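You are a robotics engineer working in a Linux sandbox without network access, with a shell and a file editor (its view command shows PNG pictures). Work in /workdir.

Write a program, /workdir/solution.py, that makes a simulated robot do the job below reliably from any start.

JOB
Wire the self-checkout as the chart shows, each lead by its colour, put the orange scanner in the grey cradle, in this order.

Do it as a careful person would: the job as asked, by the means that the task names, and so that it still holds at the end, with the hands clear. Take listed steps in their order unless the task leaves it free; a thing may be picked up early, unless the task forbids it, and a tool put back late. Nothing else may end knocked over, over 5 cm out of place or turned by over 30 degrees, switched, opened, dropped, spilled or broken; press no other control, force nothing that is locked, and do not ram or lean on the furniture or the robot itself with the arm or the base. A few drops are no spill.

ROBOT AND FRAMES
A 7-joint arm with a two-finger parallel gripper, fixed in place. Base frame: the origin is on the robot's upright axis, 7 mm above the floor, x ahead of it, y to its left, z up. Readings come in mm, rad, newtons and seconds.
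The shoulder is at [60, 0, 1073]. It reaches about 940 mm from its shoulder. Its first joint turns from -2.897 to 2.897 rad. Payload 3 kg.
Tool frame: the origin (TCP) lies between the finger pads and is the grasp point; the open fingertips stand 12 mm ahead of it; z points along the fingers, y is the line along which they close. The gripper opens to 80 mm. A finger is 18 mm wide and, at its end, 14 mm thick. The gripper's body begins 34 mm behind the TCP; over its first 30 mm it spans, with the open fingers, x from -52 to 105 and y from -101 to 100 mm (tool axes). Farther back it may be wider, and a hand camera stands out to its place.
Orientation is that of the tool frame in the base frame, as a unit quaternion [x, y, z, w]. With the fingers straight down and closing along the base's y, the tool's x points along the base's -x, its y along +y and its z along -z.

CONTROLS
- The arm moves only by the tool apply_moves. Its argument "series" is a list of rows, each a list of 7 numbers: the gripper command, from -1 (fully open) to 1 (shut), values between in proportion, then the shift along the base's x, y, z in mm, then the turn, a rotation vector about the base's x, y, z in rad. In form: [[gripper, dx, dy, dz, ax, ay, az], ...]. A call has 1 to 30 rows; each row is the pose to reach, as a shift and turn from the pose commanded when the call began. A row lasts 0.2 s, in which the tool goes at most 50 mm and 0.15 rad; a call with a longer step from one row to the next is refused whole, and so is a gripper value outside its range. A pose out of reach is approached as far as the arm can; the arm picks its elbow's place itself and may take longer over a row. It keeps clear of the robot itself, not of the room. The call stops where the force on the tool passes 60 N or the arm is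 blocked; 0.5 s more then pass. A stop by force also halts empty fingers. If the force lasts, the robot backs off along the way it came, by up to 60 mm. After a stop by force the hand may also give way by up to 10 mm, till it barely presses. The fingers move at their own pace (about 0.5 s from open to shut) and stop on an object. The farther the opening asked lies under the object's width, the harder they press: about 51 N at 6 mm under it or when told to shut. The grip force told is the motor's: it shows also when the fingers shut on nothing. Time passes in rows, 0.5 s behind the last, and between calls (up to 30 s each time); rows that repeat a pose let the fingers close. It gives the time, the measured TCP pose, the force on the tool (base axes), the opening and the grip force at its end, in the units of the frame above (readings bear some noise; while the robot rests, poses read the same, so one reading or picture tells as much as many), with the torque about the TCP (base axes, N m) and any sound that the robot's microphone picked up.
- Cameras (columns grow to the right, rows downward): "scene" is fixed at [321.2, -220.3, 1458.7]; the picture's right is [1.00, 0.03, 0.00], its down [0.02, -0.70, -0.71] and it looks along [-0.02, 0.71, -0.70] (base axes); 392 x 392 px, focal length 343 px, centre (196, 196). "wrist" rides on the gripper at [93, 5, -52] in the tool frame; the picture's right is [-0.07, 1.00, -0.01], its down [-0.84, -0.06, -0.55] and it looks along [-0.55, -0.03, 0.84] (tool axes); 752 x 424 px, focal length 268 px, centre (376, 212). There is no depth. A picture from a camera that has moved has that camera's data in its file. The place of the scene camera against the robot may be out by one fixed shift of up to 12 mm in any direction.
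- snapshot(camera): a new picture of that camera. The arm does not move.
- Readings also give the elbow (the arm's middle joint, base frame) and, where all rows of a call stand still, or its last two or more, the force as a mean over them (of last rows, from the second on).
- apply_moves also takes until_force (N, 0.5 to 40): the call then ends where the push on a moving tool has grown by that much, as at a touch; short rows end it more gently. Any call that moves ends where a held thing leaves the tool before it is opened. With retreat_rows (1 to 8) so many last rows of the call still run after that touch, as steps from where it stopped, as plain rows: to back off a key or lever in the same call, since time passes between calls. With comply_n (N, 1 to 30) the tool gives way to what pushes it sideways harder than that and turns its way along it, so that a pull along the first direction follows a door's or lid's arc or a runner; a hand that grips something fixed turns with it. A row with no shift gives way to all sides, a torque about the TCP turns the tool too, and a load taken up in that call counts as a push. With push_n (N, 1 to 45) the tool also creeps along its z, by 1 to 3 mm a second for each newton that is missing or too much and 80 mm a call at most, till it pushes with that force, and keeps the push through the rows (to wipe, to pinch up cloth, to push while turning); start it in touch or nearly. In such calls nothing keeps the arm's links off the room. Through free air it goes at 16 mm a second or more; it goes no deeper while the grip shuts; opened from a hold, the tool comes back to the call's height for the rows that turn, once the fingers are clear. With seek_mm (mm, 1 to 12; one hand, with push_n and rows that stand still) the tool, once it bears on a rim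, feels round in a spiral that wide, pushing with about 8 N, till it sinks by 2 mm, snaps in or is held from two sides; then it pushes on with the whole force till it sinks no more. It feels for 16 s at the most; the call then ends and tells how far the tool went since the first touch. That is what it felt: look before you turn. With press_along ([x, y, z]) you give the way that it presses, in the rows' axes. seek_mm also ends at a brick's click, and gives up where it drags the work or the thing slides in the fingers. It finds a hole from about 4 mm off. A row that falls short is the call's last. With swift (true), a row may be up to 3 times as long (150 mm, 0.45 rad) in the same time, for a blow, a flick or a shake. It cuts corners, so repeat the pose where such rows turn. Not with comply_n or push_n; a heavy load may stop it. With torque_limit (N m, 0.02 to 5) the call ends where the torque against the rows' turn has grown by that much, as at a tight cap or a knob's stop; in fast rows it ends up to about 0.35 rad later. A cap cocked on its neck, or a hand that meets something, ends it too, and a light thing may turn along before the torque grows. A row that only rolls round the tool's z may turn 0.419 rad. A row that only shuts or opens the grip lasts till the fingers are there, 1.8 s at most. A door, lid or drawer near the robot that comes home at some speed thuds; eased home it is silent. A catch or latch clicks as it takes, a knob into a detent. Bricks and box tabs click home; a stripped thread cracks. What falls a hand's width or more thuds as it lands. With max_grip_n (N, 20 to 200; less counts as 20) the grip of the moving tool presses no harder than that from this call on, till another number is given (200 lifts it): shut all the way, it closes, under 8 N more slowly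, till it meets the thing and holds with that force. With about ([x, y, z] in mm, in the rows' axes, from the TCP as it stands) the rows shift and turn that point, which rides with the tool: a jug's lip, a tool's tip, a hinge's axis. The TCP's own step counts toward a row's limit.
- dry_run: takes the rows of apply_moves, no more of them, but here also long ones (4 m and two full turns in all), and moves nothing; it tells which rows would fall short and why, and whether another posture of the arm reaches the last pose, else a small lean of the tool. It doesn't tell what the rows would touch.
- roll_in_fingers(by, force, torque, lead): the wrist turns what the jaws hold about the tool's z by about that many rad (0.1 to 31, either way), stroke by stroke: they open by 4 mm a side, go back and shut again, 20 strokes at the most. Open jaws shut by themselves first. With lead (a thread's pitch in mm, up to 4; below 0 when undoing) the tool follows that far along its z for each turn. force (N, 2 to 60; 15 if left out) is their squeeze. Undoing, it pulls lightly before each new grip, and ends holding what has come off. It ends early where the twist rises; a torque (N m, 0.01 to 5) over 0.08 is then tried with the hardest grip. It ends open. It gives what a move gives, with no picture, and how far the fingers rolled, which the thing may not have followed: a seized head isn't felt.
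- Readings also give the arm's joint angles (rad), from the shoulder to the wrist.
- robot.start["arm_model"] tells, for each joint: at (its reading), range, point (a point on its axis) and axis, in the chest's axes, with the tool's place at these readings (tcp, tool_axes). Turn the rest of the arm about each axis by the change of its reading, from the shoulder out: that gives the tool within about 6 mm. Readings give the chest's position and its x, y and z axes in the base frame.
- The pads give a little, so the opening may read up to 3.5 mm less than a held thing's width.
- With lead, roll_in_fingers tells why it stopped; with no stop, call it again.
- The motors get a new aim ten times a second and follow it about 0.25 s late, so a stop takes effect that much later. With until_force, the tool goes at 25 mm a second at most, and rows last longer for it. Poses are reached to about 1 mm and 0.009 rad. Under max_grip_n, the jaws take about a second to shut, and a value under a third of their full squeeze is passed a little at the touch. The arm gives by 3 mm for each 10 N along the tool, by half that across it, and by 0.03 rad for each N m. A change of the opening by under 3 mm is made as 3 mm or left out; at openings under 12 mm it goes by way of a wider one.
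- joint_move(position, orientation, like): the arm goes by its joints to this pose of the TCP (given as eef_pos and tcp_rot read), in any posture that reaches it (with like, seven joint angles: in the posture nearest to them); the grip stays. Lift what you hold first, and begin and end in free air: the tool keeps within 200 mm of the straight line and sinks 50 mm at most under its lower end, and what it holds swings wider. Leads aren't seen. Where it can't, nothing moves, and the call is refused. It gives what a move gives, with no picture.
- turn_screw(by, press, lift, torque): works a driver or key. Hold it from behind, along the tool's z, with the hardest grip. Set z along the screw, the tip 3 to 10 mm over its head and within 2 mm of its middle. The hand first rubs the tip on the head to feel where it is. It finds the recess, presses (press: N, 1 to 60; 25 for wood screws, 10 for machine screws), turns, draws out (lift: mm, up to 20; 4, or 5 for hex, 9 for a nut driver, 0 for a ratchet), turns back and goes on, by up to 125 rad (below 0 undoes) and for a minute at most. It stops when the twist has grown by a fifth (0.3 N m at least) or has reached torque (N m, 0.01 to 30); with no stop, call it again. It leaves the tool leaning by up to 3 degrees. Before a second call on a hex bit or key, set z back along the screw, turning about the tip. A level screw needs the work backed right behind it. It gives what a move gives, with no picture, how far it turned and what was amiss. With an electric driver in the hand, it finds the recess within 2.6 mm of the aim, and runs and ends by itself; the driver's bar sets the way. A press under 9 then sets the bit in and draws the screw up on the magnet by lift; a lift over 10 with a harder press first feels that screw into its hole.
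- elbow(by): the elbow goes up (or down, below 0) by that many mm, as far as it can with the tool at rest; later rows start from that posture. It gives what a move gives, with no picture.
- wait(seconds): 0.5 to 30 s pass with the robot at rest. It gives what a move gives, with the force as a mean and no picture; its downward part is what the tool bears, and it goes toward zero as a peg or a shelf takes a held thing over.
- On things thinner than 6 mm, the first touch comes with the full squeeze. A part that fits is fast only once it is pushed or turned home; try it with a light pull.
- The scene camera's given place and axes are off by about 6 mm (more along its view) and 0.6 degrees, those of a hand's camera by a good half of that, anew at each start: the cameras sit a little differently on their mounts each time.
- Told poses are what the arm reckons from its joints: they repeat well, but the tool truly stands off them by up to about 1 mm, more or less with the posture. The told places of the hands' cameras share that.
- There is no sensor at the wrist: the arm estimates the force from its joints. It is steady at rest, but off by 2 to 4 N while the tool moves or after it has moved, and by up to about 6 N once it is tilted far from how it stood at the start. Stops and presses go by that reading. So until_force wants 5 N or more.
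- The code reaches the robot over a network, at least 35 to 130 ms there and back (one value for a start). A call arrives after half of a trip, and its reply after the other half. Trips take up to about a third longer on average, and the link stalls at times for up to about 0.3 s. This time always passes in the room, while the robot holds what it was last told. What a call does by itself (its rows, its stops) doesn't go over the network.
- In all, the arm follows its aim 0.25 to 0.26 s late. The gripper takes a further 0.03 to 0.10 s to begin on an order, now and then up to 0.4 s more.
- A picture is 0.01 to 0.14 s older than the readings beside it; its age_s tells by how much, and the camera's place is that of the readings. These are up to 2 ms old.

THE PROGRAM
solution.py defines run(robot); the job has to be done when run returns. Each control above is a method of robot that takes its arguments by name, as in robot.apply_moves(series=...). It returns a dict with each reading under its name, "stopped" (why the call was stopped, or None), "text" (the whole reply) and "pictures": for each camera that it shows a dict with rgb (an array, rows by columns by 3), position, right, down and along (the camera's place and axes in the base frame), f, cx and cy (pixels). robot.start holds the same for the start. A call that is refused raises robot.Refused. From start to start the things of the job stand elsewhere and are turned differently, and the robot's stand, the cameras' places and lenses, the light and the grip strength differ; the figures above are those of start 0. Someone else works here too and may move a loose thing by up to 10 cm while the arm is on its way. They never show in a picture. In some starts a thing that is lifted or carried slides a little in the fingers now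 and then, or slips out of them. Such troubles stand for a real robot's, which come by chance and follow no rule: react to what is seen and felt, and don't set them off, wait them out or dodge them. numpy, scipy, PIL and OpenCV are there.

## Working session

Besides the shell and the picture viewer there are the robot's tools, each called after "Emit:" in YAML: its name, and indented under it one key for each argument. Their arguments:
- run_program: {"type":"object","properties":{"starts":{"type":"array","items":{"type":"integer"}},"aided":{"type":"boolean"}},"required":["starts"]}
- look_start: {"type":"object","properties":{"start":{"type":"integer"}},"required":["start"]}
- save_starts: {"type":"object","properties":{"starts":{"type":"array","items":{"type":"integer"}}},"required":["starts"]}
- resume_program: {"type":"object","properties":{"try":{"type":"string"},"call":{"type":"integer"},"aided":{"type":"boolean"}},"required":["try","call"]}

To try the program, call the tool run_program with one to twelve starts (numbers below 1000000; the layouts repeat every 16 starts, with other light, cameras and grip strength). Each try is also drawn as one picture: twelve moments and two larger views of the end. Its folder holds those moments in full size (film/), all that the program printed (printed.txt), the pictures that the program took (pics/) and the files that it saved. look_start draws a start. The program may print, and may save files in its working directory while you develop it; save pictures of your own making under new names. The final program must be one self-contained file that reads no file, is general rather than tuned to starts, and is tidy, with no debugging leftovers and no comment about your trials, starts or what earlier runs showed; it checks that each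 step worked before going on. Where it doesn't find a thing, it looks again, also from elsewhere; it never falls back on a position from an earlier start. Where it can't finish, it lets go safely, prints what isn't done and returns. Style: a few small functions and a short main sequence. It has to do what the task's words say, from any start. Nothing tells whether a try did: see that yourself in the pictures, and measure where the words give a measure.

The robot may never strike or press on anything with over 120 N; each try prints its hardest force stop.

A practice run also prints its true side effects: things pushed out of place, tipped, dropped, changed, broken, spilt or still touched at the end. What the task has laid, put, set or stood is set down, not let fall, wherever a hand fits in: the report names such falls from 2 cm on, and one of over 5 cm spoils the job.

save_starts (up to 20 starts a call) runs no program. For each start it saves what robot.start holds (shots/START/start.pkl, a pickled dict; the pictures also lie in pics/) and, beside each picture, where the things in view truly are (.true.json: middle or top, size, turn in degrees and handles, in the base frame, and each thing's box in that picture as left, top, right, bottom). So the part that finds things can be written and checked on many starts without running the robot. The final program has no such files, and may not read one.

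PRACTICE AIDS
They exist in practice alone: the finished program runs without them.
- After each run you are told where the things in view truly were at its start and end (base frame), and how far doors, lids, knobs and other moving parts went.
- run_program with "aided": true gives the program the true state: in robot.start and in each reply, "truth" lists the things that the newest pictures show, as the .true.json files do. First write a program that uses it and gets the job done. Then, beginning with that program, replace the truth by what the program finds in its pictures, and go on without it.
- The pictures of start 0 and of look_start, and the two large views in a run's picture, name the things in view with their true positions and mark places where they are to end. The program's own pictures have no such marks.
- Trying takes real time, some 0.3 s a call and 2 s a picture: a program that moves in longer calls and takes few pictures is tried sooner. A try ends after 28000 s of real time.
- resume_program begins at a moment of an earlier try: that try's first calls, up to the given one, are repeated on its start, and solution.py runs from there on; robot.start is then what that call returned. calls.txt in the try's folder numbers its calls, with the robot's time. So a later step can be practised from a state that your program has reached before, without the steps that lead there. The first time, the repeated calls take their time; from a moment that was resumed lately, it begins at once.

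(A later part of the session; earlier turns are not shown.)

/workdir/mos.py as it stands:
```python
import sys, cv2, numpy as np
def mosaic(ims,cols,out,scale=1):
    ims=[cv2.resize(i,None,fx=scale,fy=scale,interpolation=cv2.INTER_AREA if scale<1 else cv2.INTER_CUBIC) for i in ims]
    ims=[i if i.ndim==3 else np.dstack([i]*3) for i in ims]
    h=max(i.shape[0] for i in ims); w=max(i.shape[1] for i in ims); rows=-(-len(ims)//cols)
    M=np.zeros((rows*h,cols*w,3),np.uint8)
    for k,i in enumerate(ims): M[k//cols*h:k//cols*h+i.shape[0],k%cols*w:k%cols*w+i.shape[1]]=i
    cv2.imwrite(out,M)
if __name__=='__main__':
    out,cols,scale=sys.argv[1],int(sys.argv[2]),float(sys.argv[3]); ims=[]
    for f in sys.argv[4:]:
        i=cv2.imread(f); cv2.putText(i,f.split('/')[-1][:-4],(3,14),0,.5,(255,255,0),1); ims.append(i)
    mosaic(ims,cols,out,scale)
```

View /workdir/v/a.png

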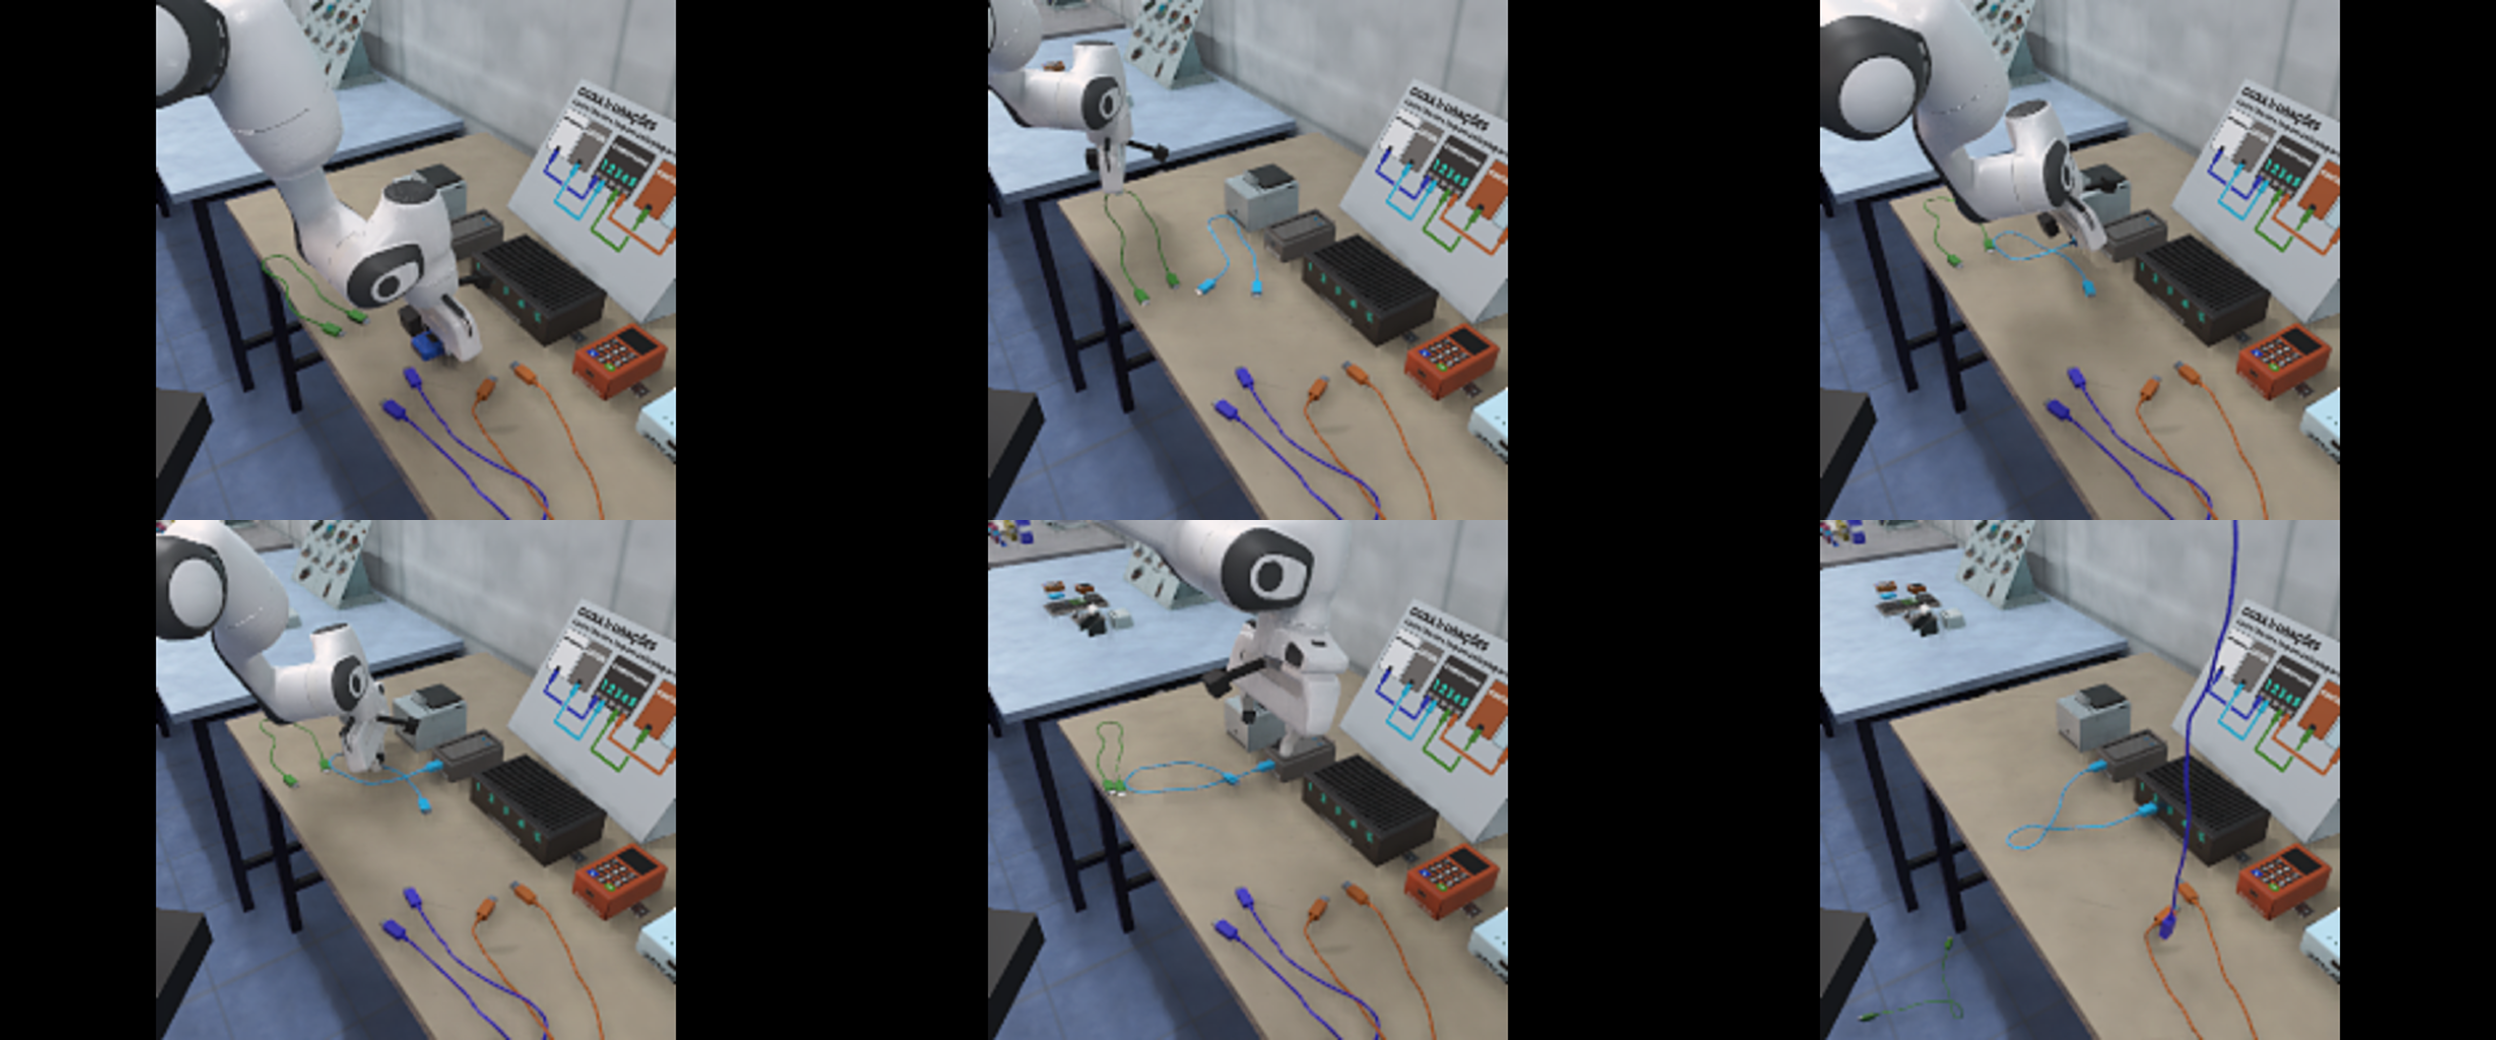

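```bash
cd /workdir && cat src/f_plan.py
```

```text
# ---------------------------------------------------------------- where the hand fits

FINGERTIP = 12
FINGER = np.vstack([lattice((-9, 0, 9), np.linspace(inner, outer, 3), [z]) for z, inner, outer in
                    ((12, 0, 14), (7, 0, 14), (2, 0, 15), (-4, 0, 16), (-10, 0, 17), (-22, 10, 27), (-34, 20, 36))])
PALM = np.vstack([lattice(np.linspace(-31, 31, 9), np.linspace(-102, 102, 18), (-34, -50)),
                  lattice((-31, 31), np.linspace(-102, 102, 12), (-70, -95)),
                  lattice((-52, -42), (-30, 0, 30), (-40, -60, -90)),
                  lattice((50, 70, 90, 106), (-32, -10, 10, 32), (-42, -70))])

PINCH = 20  # the opening round a cable

# The tool's pose on a thing. The fingers go down by entry farther along it, comb other cables
# aside, shut, and draw it along its length by each of draws, out from under those cables.
Hold = namedtuple("Hold", "tool opening entry draws")


def fingers(opening):
    right = FINGER + opening / 2 * Y
    return np.vstack([right, right * [1, -1, 1]])


def tips_at(place, height, R):
    """The tool's pose over the place, with the fingers' lowest point at that height."""
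    return Pose([place[0], place[1], height - (FINGER @ R.T)[:, 2].min()], R)


def fits(poses, opening, boxes, margin=2):
    """Whether the hand keeps clear of the boxes in all these poses."""
    points = np.vstack([pose(np.vstack([fingers(opening), PALM])) for pose in poses])
    return all((abs(pose.inv()(points)) - half).max(1).min() > margin for pose, half in boxes)


def way_down(pose):
    return [pose.shifted(up * Z) for up in (0, 10, 20, 45, 80)]


def workable(arm, *poses):
    """Whether the arm can go down to each pose, and from one to the other without unwinding its wrist."""
    return (all(abs(arm.bearing_and_roll(pose)[1]) < 158 * DEG for pose in poses)
            and all(abs(arm.swing(*pair)) < 215 * DEG for pair in pairwise(poses))
            and arm.reaches(*(pose.shifted(up * Z) for pose in poses for up in (0, 85))))


def finger_places(scene, colour, thing):
    """Yields cost, place along the thing, the tips' height and the rest of a hold, by the cables that lie there."""
    length, width, _ = HALF[colour]
    clutter, others, nose = scene.clutter(colour, thing), scene.clutter(colour), length + TIP[colour] + 4

    @cache
    def beside(along, opening):
        ys = np.linspace(width + 2, opening / 2 + 15, 9)
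        return scene.cover(clutter, thing(lattice(along + np.linspace(-11, 11, 12), np.r_[ys, -ys], [0])))

    @cache
    def across(rear, front):
        top = lattice(np.linspace(rear, front, 30), np.linspace(3 - width, width - 3, 7), [HALF[colour][2]])
        return scene.cover(others, thing(top), 0)

    if colour == SCANNER:
        alongs, heights, slacks, entries = (-10, 0, -22), (12.5,), (8, 4), (0, -15, 15, -30, 30, -45, 45, -60, 70)
    else:
        alongs, heights, slacks, entries = (-3, -8, 1), (1.2, 4.7), (6, 3), (0, -12, 12, -24, 24)
    for along, height, slack, entry in product(alongs, heights, slacks, entries):
        opening, down = 2 * (width + slack), along + entry
        cost = (beside(down, opening) + 0.3 * beside(along, opening)) * (400 if height < 4 else 70)
        cost += 400 * across(down - 11, down + 11) + 7 * abs(entry) / length
        cost += 3 * alongs.index(along) + 12 * heights.index(height) + 4 * slacks.index(slack)
        draws = [along - nose] * bool(down < nose and across(down, nose))
        draws += [along + length] * bool(colour == SCANNER and down > -length and across(-length, down))
        yield cost + 10 * len(draws), along, height, (opening, entry, draws)


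def hand_turns(arm, colour, way):
    """Yields cost and the tool's axes on a thing, where the arm reaches it in each pose along its way."""
    for side, tilt in product([0] if colour == SCANNER else [0, 180], (0, 10, 18, 28, -20)):
        tool = Pose(10 * Z - 4 * X, turn(-tilt * DEG * Y) @ hand(side * DEG))
        if workable(arm, *(pose @ tool for pose in way)):
            yield 0.4 * abs(tilt - 10) + abs(arm.swing(way[0] @ tool, way[-1] @ tool)) / (8 * DEG), tool.R


def plan_hold(scene, colour, thing, way, tries):
    """The best hold on the thing to bring it along the way, or None; after many tries a poorer one will do."""
    boxes, (_, width, half_height) = scene.obstacles(thing), HALF[colour]
    limit = 35 + 6 * tries - 30 * scene.bench.tries_at(thing.p)
    places = [place for place in finger_places(scene, colour, thing) if place[0] < limit]
    options = product(hand_turns(scene.bench.arm, colour, [thing, *way]), places)
    for (_, R), (_, along, height, rest) in sorted(options, key=lambda pair: pair[0][0] + pair[1][0]):
        hold = Hold(tips_at([along, 0], height - half_height, R), *rest)
        here = way_down(thing @ hold.tool.shifted(hold.entry * X))
        here += [pose for draw in [0, *hold.draws] for pose in way_down(thing @ hold.tool.shifted(draw * X))]
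        if fits(here, hold.opening, boxes, 3) and fits([way[-1] @ hold.tool], 2 * width + 5, boxes, 1):
            print("HOLD", colour, round(_), along, height, *rest, "side", round(R[0, 0]), "tilt", round(np.arccos(-R[2, 2]) / DEG))  # DEV
            return hold
    return None


def plan_roll(bench, plug):
    """Poses that roll a plug over by the fingertips' edge, above its cable and the other way each time; or None."""
    bench.side = -bench.side
    for first, side in product((52, 42), (bench.side, -bench.side)):
        poses = [Pose([*plug.p[:2], height], hand(heading(side * plug.R[:, 1]), tilt * DEG)) @ Pose([9, 0, -FINGERTIP])
                 for tilt, height in ((first, 12), (10, 20), (-28, 9.5))]
        if fits(way_down(poses[0]) + poses, 70, bench.housings) and workable(bench.arm, *poses):
            return poses
    return None


def pinches(scene, colour, ends, behind):
    """Yields cost and pose for taking a cable about so far behind a plug, that plug and the length left over."""
    clutter, others, ys = scene.clutter(), scene.clutter(colour), np.linspace(9, PINCH / 2 + 15, 7)
    for cable, plug in ends:
        for at, skew in product(range(2, len(cable) - 2), (0, -25, 25)):
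            spot = Pose(cable[at], turn((heading(cable[at - 2] - cable[at + 2]) + skew * DEG) * Z))
            crowd = (scene.cover(clutter, spot(lattice(np.linspace(-11, 11, 8), np.r_[ys, -ys], [0])))
                     + scene.cover(others, spot(lattice(np.linspace(-20, 20, 16), (-6, 0, 6), [0]))))
            strands = sum(norm(strand[:25] - spot.p).min() < 12 for strand, _ in ends if strand is not cable)
            cost = 500 * crowd + 40 * strands + 0.15 * abs(at * CABLE_STEP - behind) + 0.2 * abs(skew)
            cost += 30 * scene.bench.tries_at(spot.p)
            yield cost, spot, plug, CABLE_LENGTH - at * CABLE_STEP - norm(plug - cable[0]) - 20


def pulls(scene, colour, plug, pinched):
    """Shifts of a pinched place on the cable, those first that bring the plug best into the open."""
    shifts = np.array([turn(way * DEG * Z) @ X * far
                       for way in range(0, 360, 15) for far in (50, 80, 120, 170, 230, 300)])
    ends = pinched + shifts
    towed = ends + (plug - ends) * np.minimum(norm(plug - pinched) / norm(plug - ends), 1)[:, None]
    room, clutter = lattice(*[np.linspace(-40, 40, 21)] * 2, [0]), scene.clutter(colour) + 0.3 * scene.clutter()
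    cost = sum(scene.awkwardness(places) + 200 * scene.cover(clutter, places[:, None] + room)
               + np.maximum(40 - norm(places - plug), 0) for places in (towed, (towed + plug + shifts) / 2))
    for twin in scene.things[colour]:
        if 10 < norm(twin.p - plug) < 60:  # it follows a pull along the lead, but not one across it
            cost += np.maximum(110 - abs(twin.inv()(plug + shifts)[:, 1]), 0)
    order = np.argsort(cost + 0.25 * norm(shifts) + 0.4 * scene.awkwardness(ends))
    return shifts[order][ends[order, 1] > scene.bench.edge + 30]


def pulls_aside(scene, _colour, plug, pinched):
    """Shifts of a pinched place on the cable toward the table's left end, the longest first."""
    farthest = max(-350 - norm(plug - pinched), -590)
    xs = np.arange(farthest, min(farthest + 120, pinched[0] - 40), 20)
    return lattice(xs, [scene.bench.edge + 100], pinched[2:]) - pinched


def plan_drag(scene, colour, ends, shifts=pulls, behind=0):
    """Where the fingers take a lead and where they leave it, to tow one of its ends."""
    bench, boxes = scene.bench, scene.obstacles()
    anchors = [bench.seat(socket)(-25 * X) for socket in bench.filled(colour)]
    for _, spot, plug, slack in sorted(pinches(scene, colour, ends, behind), key=lambda way: way[0]):
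        turns = [hand(heading(spot.R[:, 0]) + side, tilt * DEG) for tilt, side in product((0, 15, -15, 28), (0, np.pi))]
        starts = [tips_at(spot.p - 9 * R[:, 2], 0.5, R) for R in turns]
        starts = [start for start in starts if fits(way_down(start), PINCH, boxes, 3) and workable(bench.arm, start)]
        for shift, start in product(starts and shifts(scene, colour, plug, spot.p), starts):
            end = start.shifted(shift)
            if (all(norm(end.p - anchor) < slack for anchor in anchors) and fits(way_down(end), PINCH, boxes)
                    and fits([start.shifted(shift / 2)], 5, bench.housings) and workable(bench.arm, start, end)):
                print("DRAG", colour, round(_), "slack", round(slack), spot.p[:2].round(), shift[:2].round(), "tilt", round(np.arccos(-start.R[2, 2]) / DEG))  # DEV
                return start, end
    raise NoRoom(f"there is no room for the hand at the {colour} lead")


def shoves(scene, scanner):
    """Yields cost, point of contact, outward normal there and the shift, for ways to push the scanner into the open."""
    length, width, _ = HALF[SCANNER]
    contacts = [(15 * abs(part), [part * length, side * width, 0], side * Y)
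                for side in (-1, 1) for part in (0, -0.9, 0.9)]
    contacts += [(10, [end * length, 0, 0], end * X) for end in (-1, 1)]
    body = scanner(lattice(np.linspace(-length, length, 7), (3 - width, 0, width - 3), [0]))
    room = scanner(lattice(np.linspace(-length, length, 20), np.linspace(-width - 25, width + 25, 20), [0]))
    clutter, boxes = scene.clutter(SCANNER), scene.obstacles(scanner)
    for (cost, contact, normal), veer, far in product(contacts, (0, -18, 18, -35, 35), (45, 70, 100)):
        shift = turn(veer * DEG * Z) @ scanner.R @ -normal * far
        swept = np.vstack([body + part * shift for part in (0.25, 0.5, 0.75, 1, 1.25)])
        cost += scene.awkwardness(scanner(contact) + shift) + 200 * (swept[:, 1].min() < scene.bench.edge)
        cost += 0.1 * far + 0.2 * abs(veer) + 150 * scene.cover(clutter, room + shift)
        cost += 30 * scene.bench.tries_at(scanner(contact))
        cost += 15 * sum((abs(pose.inv()(swept)) < half).all(1).any() for pose, half in boxes + scene.bench.housings)
        yield cost, scanner(contact), scanner.R @ normal, shift


def plan_shove(scene, scanner):
    """Where the shut fingers begin and end a push that frees the scanner."""
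    bench, boxes = scene.bench, scene.obstacles(scanner)
    yaws = [heading(scanner.R[:, 0]) + quarter * 90 * DEG for quarter in (1, 3, 0, 2)] + [90 * DEG, -90 * DEG]
    for _, contact, normal, shift in sorted(shoves(scene, scanner), key=lambda way: way[0]):
        for tilt, yaw in product((0, 15, 25, 35), yaws):
            start = tips_at(contact, 8, hand(yaw, tilt * DEG))
            tips = start(fingers(0))
            start = start.shifted((2.5 - ((tips[tips[:, 2] < 2 * HALF[SCANNER][2]] - contact) @ normal).min()) * normal)
            path = [start.shifted(part * shift) for part in (0, 0.3, 0.6, 1)]
            if (fits(way_down(start), 0, boxes) and fits(path, 0, bench.housings)
                    and workable(bench.arm, start, path[-1])):
                print("SHOVE", round(_), scanner.inv()(contact), shift, "yaw", round(yaw / DEG), "tilt", tilt)  # DEV
                return start, path[-1]
    raise NoRoom("there is no room for the hand at the scanner")
```

```bash
cd /workdir && python3 -c "
import mos,glob,cv2
ims=[cv2.imread('runs/088_start2003/pics/%03d_wrist.png'%n) for n in (130,132,134,145,150,153,155,167,169,171,173,185)]
mos.mosaic(ims,3,'v/a.png',0.85)
"
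```

```text
(no output)
```

View /workdir/v/a.png

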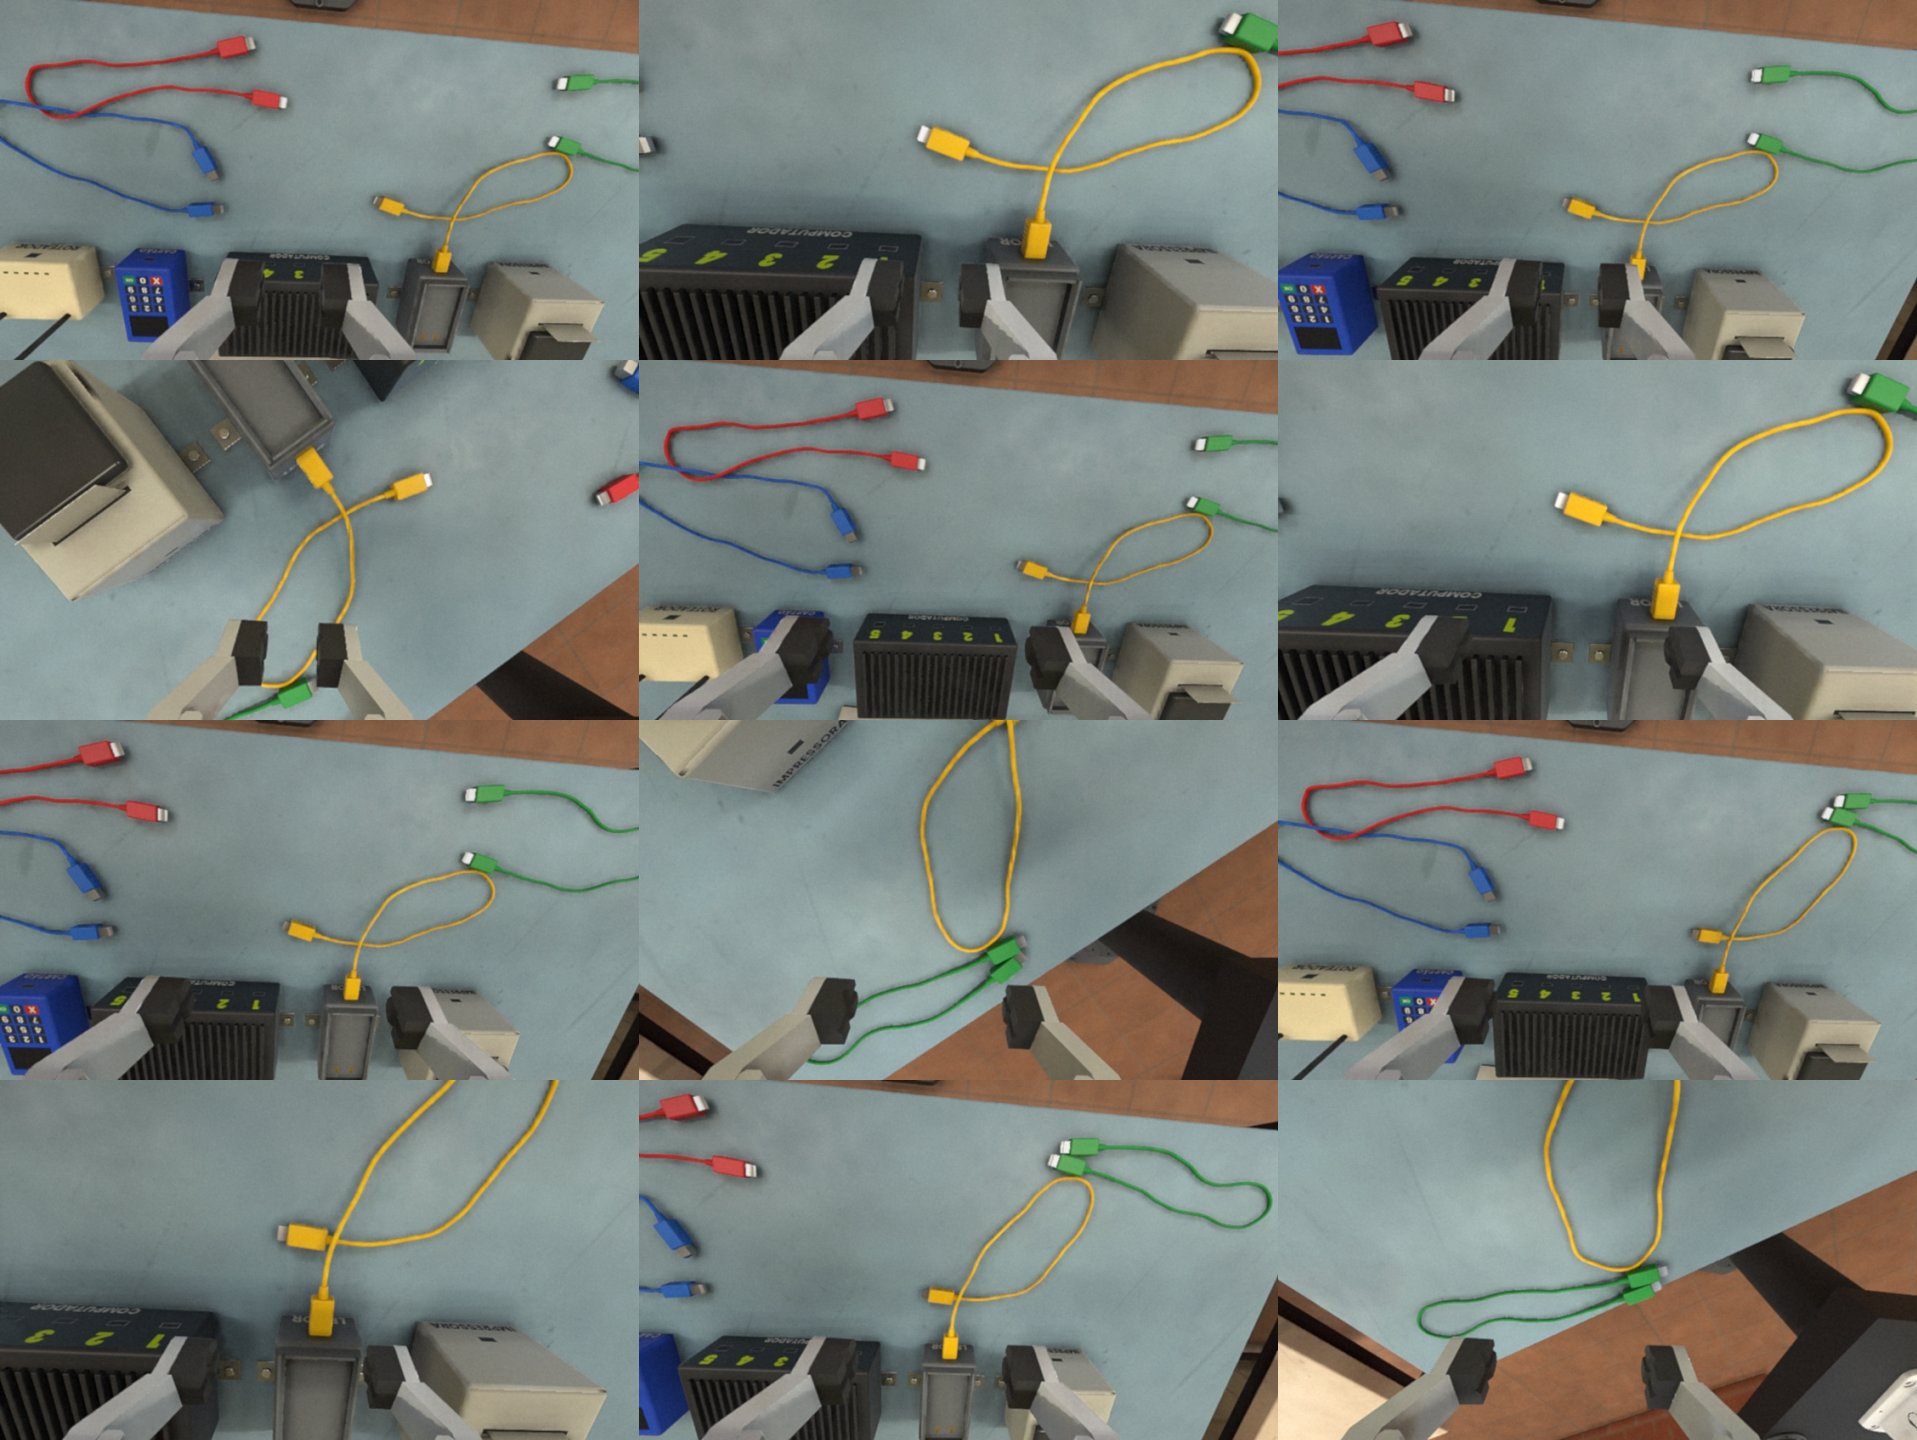

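```bash
cd /workdir && cat src/d_see.py src/e_bench.py
```

```text
# ---------------------------------------------------------------- seeing plugs and the scanner

# Things go by their colour. Each has its x along its length, a plug's toward its metal tip.
SCANNER = "orange"
LEADS = ("blue", "yellow", "red", "green")
HUES = {"blue": 110, "yellow": 293, "red": 350, "green": 232, "orange": 328}
HALF = dict(zip(HUES, np.array([(16, 8.5, 7), (16, 9, 6), (16, 9, 6), (16, 9, 6), (52, 22, 13)])))
TIP = {"blue": 13, "yellow": 9, "red": 9, "green": 9, "orange": 0}
TIP_TOP = {"blue": 4, "yellow": 3, "red": 3, "green": 3, "orange": 2}  # where the colour ends on the front
SURE = 0.45  # the least match of a thing that is there


def lattice(xs, ys, zs):
    return np.array(list(product(xs, ys, zs)), float).reshape(-1, 3)


def corners(half):
    return lattice(*np.outer(half, (-1, 1)))


def lying(colour, place, yaw):
    return Pose([place[0], place[1], HALF[colour][2]], turn(yaw * Z))


def chroma(rgb):
    """Hue and strength of colour as one complex number, whatever the brightness."""
    red, green, blue = np.moveaxis(np.float32(rgb), -1, 0)
    return (red - green + 1j * (blue - green)) / ((red + green + blue) / 3 + 15)


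class Palette:
    """The colours of the table and the things in today's light, learnt from pixels of the table top."""

    def __init__(self, pixels):
        self.table, self.hues = np.median(pixels, (0, 1)), np.array(list(HUES.values())) * DEG
        tints = self.tints(pixels)
        tints = tints[abs(tints) > 0.45]
        for _ in range(4):
            nearest = abs(wrap(np.angle(tints)[:, None] - self.hues)).argmin(1)
            self.hues = np.angle([tints[nearest == k].sum() + np.exp(1j * hue) for k, hue in enumerate(self.hues)])

    def tints(self, rgb):
        return chroma(rgb) - chroma(self.table)

    def masks(self, rgb):
        """For each colour, how far (0 to 1) each pixel has it."""
        tints = self.tints(cv2.GaussianBlur(rgb, (0, 0), 0.8))
        off = abs(wrap(np.angle(tints) - np.float32(self.hues)[:, None, None]))
        fits = (off == off.min(0)) & (off < 40 * DEG)
        return {colour: np.float32(np.clip(abs(tints) / (0.24 if colour == "blue" else 0.38) - 0.5, 0, 1) * fit)
                for colour, fit in zip(HUES, fits)}


@cache
def edge_points(colour):
    """Along a body's rounded edges: the rounding's centre and radius, the direction and the two faces."""
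    edges = []
    for axis, a, b in product(range(3), (-1, 1), (-1, 1)):
        line, first, second = np.roll(np.eye(3), -axis, 0) * [[1], [a], [b]]
        corner = first + second
        for part in (np.linspace(-0.7, 0.7, 9), (-0.65, -0.5, 0.5, 0.65), (-0.4, 0, 0.4))[axis]:
            radius = 7 if colour == SCANNER else 2 + 2 * corner[0]
            centre = (part * line + corner) * HALF[colour] - radius * corner
            if corner[0] > 0 > corner[2]:
                centre, radius = [HALF[colour][0], centre[1], TIP_TOP[colour]], 0
            edges.append((centre, [radius] * 3, line, first, second))
    return np.swapaxes(edges, 0, 1)


class View:
    """A picture sorted into the things' colours."""

    def __init__(self, picture, palette):
        self.picture, self.masks = picture, palette.masks(picture.rgb)

    def shows(self, colour, points):
        return self.picture.sample(self.masks[colour], points)

    def match(self, colour, places, axes, sharp=False):
        """How well the thing's outline fits the picture in each of many poses (1 at best)."""
        def shown(local, image=self.masks[colour]):
            return np.float32(self.picture.sample(image, local @ axes.transpose(0, 2, 1) + places[:, None]))

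        def step(by, *image):
            return shown(centres + (radii - by) * out, *image) - shown(centres + (radii + by) * out, *image)

        centres, radii, lines, first, second = edge_points(colour)
        rays = np.einsum("nji,nj->ni", axes, self.picture.pose.p - places)[:, None] - centres
        out = np.cross(lines, rays)
        faces = np.sign((rays * first).sum(2)) + np.sign((rays * second).sum(2))
        outline, crease = (faces == 0) * norm(out), (faces > 0) * (radii[:, 0] == 0)
        out *= (np.sign((out * (first + second)).sum(2)) / norm(out))[..., None]
        score = np.average(step(1) + step(3), 1, outline) / 2
        if sharp:
            abrupt = norm(step(0.35, self.picture.rgb)) / (norm(step(1.2, self.picture.rgb)) + 15)
            weights = outline + crease
            return 0.3 * score + 0.9 * (np.minimum(abrupt, 1) * weights).sum(1) / (weights.sum(1) + 6)
        if colour == SCANNER:
            return score
        cable, beyond = (shown(lattice(end * np.array([19, 22, 25, 28]), [0], [0])).mean(1) for end in (-1, 1.2))
        body = shown(lattice([-10, -5, 0, 5, 10], [-3, 3], [0])).mean(1)
        return 0.75 * score + 0.25 * (cable - 0.5 * beyond) + 0.5 * (body - 1)

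    def fit(self, colour, pose, spread=(3, 3, 0, 0, 0, 0.1), sharp=False):
        """The best pose near the given one, and its match; spread is along and about the thing's axes."""
        noise, mean, scatter = np.random.default_rng(0), np.zeros(6), np.eye(6)
        count, rounds = (600, 14) if sharp else (100, 6)
        for _ in range(rounds):
            trials = noise.multivariate_normal(mean, scatter, count) * np.sign(spread)
            shifts, turns = np.hsplit(trials * spread, 2)
            scores = self.match(colour, pose(shifts), pose.R @ Rotation.from_rotvec(turns).as_matrix(), sharp)
            best = trials[np.argsort(0.003 * norm(trials) ** 2 - scores)[:count // 10]]
            mean, scatter = best.mean(0), (best - mean).T @ (best - mean) / len(best)
        shift, twist = np.split(mean * spread, 2)
        return pose @ Pose(shift, turn(twist)), scores.max()

    def find(self, colour, edge):
        """The poses of that colour's things between the table's edge and the devices, the surest first."""
        half = HALF[colour]
        grid = plane_grid(half[2] * Z, X, Y, np.arange(-620, 620, 2.25), np.arange(edge + 4, 0, 2.25))
        cover = ndimage.uniform_filter(self.shows(colour, grid), round(0.8 * half[1]))
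        seeds = grid[::2, ::2][cover[::2, ::2] > (0.5 if colour == SCANNER else 0.7)]
        seeds = seeds[::len(seeds) // 400 + 1]
        if not len(seeds):
            return []
        yaws, found, kept = np.arange(0, 360, 15) * DEG, [], []
        scores = np.array([self.match(colour, seeds, np.tile(turn(yaw * Z), (len(seeds), 1, 1))) for yaw in yaws])
        while scores.max() > 0.15 and len(found) < 8:
            way, seed = np.unravel_index(scores.argmax(), scores.shape)
            found.append(self.fit(colour, lying(colour, seeds[seed], yaws[way]), [half[1] / 3] * 2 + [0, 0, 0, 0.15]))
            scores[np.ix_(abs(wrap(yaws - yaws[way])) < 0.8, norm(seeds - seeds[seed]) < 1.3 * half[1])] = 0
        for pose, score in sorted(found, key=lambda item: -item[1]):
            if score > SURE and pose.p[1] < -8 and all((abs(other.inv()(pose.p)) > 1.6 * half).any() for other in kept):
                pose.score = score  # DEV
                kept.append(pose)
        return kept

# ---------------------------------------------------------------- the bench

# Room to keep out of, by the socket it is measured from: half width, front, back, height.
HOUSINGS = (("printer", 49, 0, 130, 84), ("printer", 45, 30, 125, 106), ("reader", 34, 0, 130, 56),
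            ("port 3", 103, 0, 130, 64), ("port 3", 95, 8, 122, 68), ("port 3", 300, 160, 300, 280),
            ("card terminal", 34, 0, 115, 52), ("router", 55, 0, 85, 46), ("router", 43, 66, 80, 150))
CRADLE_FROM_READER = np.array([0, 65.5, 16])
HOVER = 100
CABLE_LENGTH, CABLE_STEP = 530, 8


class Bench:
    """What has been measured of the work place, and which sockets are filled."""

    def __init__(self, arm):
        find_bench(arm)
        self.arm, self.sockets = arm, dict(zip(SOCKETS, survey(arm)))
        self.wiring, self.plugged, self.scanner_in, self.touched, self.side = {}, {}, False, [], 1
        self.housings = [(Pose([self.sockets[name][0], (front + back) / 2, 0]),
                          np.array([half, (back - front) / 2, top])) for name, half, front, back, top in HOUSINGS]
        self.look_down(0, -270, 330)
        picture, ys = arm.look(), np.arange(-30, -420, -2.0)
        top = picture.sample(picture.rgb, plane_grid(0, X, Y, np.arange(-320, 320, 2.0), ys))
        self.palette = Palette(top[ys > -270])
        beyond = (abs(self.palette.tints(top)) > 0.2) | ~top.any(2)
        self.edge = ys[np.argmax((beyond.mean(1) > 0.6) | (ys == ys[-1]))]
        self.scene = self.overview = Scene(self)
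        self.feel_table()

    def feel_table(self):
        """Put the frame's origin at the height where the fingertips meet the table."""
        arm, spot = self.arm, self.scene.free_spot(LEADS[0], [0, -150], -90 * DEG)
        touch = Pose([*spot.p[:2], FINGERTIP], hand(-90 * DEG))
        arm.grip(0)
        arm.travel(touch.shifted(HOVER * Z))
        arm.go(touch.shifted(28 * Z))
        if arm.move(touch.shifted(6 * Z), step=5, until_force=7):
            arm.move(touch.shifted(-7 * Z), step=1, until_force=6)
        error = arm.pose.p[2] - FINGERTIP
        print("TABLE", error, "edge", self.edge, "hues", self.palette.hues / DEG % 360)  # DEV
        if abs(error) < 3:
            arm.frame = arm.frame.shifted(error * Z)
            arm.camera_fix = arm.camera_fix.shifted(-error * arm.mount.R[2])
        arm.go(touch.shifted(HOVER * Z))

    def look_down(self, x, y, height):
        """Bring the camera over that point, or as near as it gets, on the robot's side of the hand."""
        for part, tilt in product((1, 0.8, 0.6), (15, 22, 8, 0)):
            pose = self.arm.aimed(np.array([part * x, min(y, -120), height]), hand(-90 * DEG, tilt * DEG), 0)
            if self.arm.reaches(pose):
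                break
        self.arm.travel(pose)

    def look_over(self, x, height=330):
        """Look at the table from high above, at about that x."""
        self.look_down(x, -220, height)
        return Scene(self)

    def view(self):
        return View(self.arm.look(), self.palette)

    def search(self, colour, count=1):
        """Look over the table, from one place after another, till so many loose things of a colour show."""
        scenes = []
        for x in (0, 250, 450, -250, -450):
            scenes.append(self.look_over(x))
            if len(scenes[-1].things[colour]) >= count:
                break
        self.scene = self.overview = max(scenes, key=lambda scene: len(scene.things[colour]))
        return self.scene

    def look_closer(self, colour, thing):
        """Look anew from just above a thing; gives its pose if it is still there."""
        self.look_down(thing.p[0], thing.p[1] - 25, 210)
        self.scene = Scene(self)
        near = [other for other in self.scene.things[colour] if norm(other.p - thing.p) < 25]
        return min(near, key=lambda other: norm(other.p - thing.p), default=None)

    def filled(self, colour):
        return [socket for socket, lead in self.plugged.items() if lead == colour]

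    def empty(self, colour):
        return [socket for socket, lead in self.wiring.items() if lead == colour and socket not in self.plugged]

    def tries_at(self, place):
        """How often the fingers have gone down about there since the last plug went in."""
        return sum(norm((place - earlier)[:2]) < 20 for earlier in self.touched)

    def seat(self, socket):
        """The pose of a plug that is home."""
        return Pose(self.sockets[socket] - HALF["red"][0] * Y, turn(90 * DEG * Z))

    def cradled(self):
        """The pose of the scanner in its cradle."""
        return Pose(self.sockets["reader"] + CRADLE_FROM_READER + HALF[SCANNER][2] * Z, turn(90 * DEG * Z))


class Scene:
    """The loose things and the cables in a new picture."""

    def __init__(self, bench):
        self.bench, self.view = bench, bench.view()
        self.picture, masks = self.view.picture, self.view.masks
        for socket, colour in bench.plugged.items():
            masks[colour] = self.without(masks[colour], colour, bench.seat(socket))
        self.things = {colour: self.view.find(colour, bench.edge)[:1 if colour == SCANNER else 2] for colour in HUES}
        ys = self.picture.on_level(np.dstack(np.indices(masks[SCANNER].shape)[::-1]), 0)[..., 1]
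        self.masks = {colour: mask * (ys > bench.edge + 4) * (ys < 0) for colour, mask in masks.items()}
        dev_scene(self)  # DEV

    def without(self, mask, colour, thing):
        outline = cv2.convexHull(np.int32(np.rint(self.picture.pixels(thing(corners(HALF[colour] + 1.5))))))
        return cv2.fillConvexPoly(mask.copy(), outline, 0)

    def obstacles(self, but=None):
        """Boxes round all that the hand must not meet."""
        bodies = [(colour, thing) for colour in HUES for thing in self.things[colour]
                  if not but or norm(thing.p - but.p) > 8]
        bodies += [(colour, self.bench.seat(socket)) for socket, colour in self.bench.plugged.items()]
        return (self.bench.housings + [(pose, HALF[colour] - 1) for colour, pose in bodies]
                + [(pose, np.array([26, 4, 3])) for _, pose in bodies])

    def clutter(self, colour=None, thing=None):
        """A mask of all cables and things, but for this thing's body or, with no thing, all of this colour."""
        masks = [mask for other, mask in self.masks.items() if other != colour]
        if thing is not None:
            masks.append(self.without(self.masks[colour], colour, thing))
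        return np.float32(np.max(masks, 0) > 0.6)

    def cover(self, mask, points, unseen=0.5):
        """How much of each set of points the mask covers."""
        return self.picture.sample(mask, np.array(points, ndmin=3), unseen).mean(1).squeeze()

    def middle(self, colour):
        """The x about which a lead lies."""
        weights = self.masks[colour] ** 4
        xs = self.picture.on_level(np.dstack(np.indices(weights.shape)[::-1]), 0)[..., 0]
        return np.sum(xs * weights) / (weights.sum() + 1)

    def awkwardness(self, places):
        """How far these places lie outside the part of the table where the hand has room all round."""
        x, y = places[..., 0], places[..., 1]
        return np.maximum(np.maximum(y + 120, self.bench.edge + 70 - y), 0) + np.maximum(abs(x) - 340, 0)

    def free_spot(self, colour, wish, yaw):
        """A pose on the table near the wish, with nothing under it and room round it for the fingers."""
        places = lattice(np.arange(-420, 541, 15), np.arange(self.bench.edge + 60, -110, 15), [0])
        cost = norm(places[:, :2] - wish)
        for room, weight in ((5, 8000), (30, 2500)):
            patch = lattice(*np.outer(HALF[colour][:2] + room, np.linspace(-1, 1, 21)), [6]) @ turn(yaw * Z).T
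            cost += weight * self.cover(self.clutter(), places[:, None] + patch)
        return lying(colour, places[cost.argmin()], yaw)

    def trace(self, colour, plug):
        """Points along the cable from a plug's back, as far as it shows on the table."""
        mask = cv2.GaussianBlur(np.maximum(self.masks[colour], 0.3 * self.clutter(colour)), (0, 0), 1.5)
        kinks, curves, _ = lattice(np.linspace(-0.6, 0.6, 13), np.linspace(-0.24, 0.24, 13), [0]).T
        points, way = [self.picture.on_level(self.picture.pixels(plug(-20 * X)), 3)], heading(-plug.R[:, 0])
        while len(points) * CABLE_STEP < CABLE_LENGTH:
            ways = way + kinks[:, None] + curves[:, None] * np.arange(9)
            ahead = points[-1] + np.cumsum(np.dstack([np.cos(ways), np.sin(ways), 0 * ways]), 1) * CABLE_STEP / 2
            scores = self.cover(mask, ahead, 0) - 0.1 * abs(kinks) - 0.3 * abs(curves)
            if scores.max() < 0.2:
                break
            points.append(ahead[scores.argmax(), 1])
            way = ways[scores.argmax(), 2]
        return np.array(points)


def wiring_on_line(colours):
    """The wiring, if a line of colour names crosses each of the chart's wires at both its ends; else None."""
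    runs = [(colour, np.mean([at for at, _ in run]))
            for colour, run in groupby(enumerate(colours), lambda item: item[1]) if colour]
    names, at = [colour for colour, _ in runs], np.array([at for _, at in runs])
    if len(runs) != 8 or not set(names[2:6]) == set(names[:2] + names[6:]) == set(LEADS):
        return None
    places = np.interp(at, at[[0, 1, 6, 7]], SOCKET_SPACING[[0, 1, 7, 8]])
    off = abs(places[:, None] - SOCKET_SPACING)
    return tuple(zip(np.take(SOCKETS, off.argmin(1)).tolist(), names)) if off.min(1).max() < 14 else None


def read_chart(bench):
    """The colour of the lead for each socket, as most lines across the chart tell it."""
    bench.arm.grip(80)
    for x, tilt in ((0, 30), (60, 38), (-60, 38), (0, 45)):
        pose = bench.arm.aimed(np.array([x, 150, 110]), hand(-90 * DEG, -tilt * DEG), 330)
        if not bench.arm.reaches(pose):
            continue
        bench.arm.travel(pose)
        view, votes = bench.view(), Counter()
        for yaw in np.arange(-16, 17, 4) * DEG:
            lines = plane_grid(200 * Y, turn(yaw * Z) @ X, Z, np.arange(-260.0, 260), np.arange(40, 200, 2.0))
            shown = np.array([cv2.blur(view.shows(colour, lines), (3, 1)) for colour in LEADS])
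            names = np.where(shown.max(0) > 0.8, np.take(LEADS, shown.argmax(0)), "")
            votes.update(map(wiring_on_line, names.tolist()))
        del votes[None]
        print("CHART", votes.most_common(2))  # DEV
        if votes.total() >= 3:
            return dict(votes.most_common(1)[0][0])
    raise Trouble("the chart could not be read")
```

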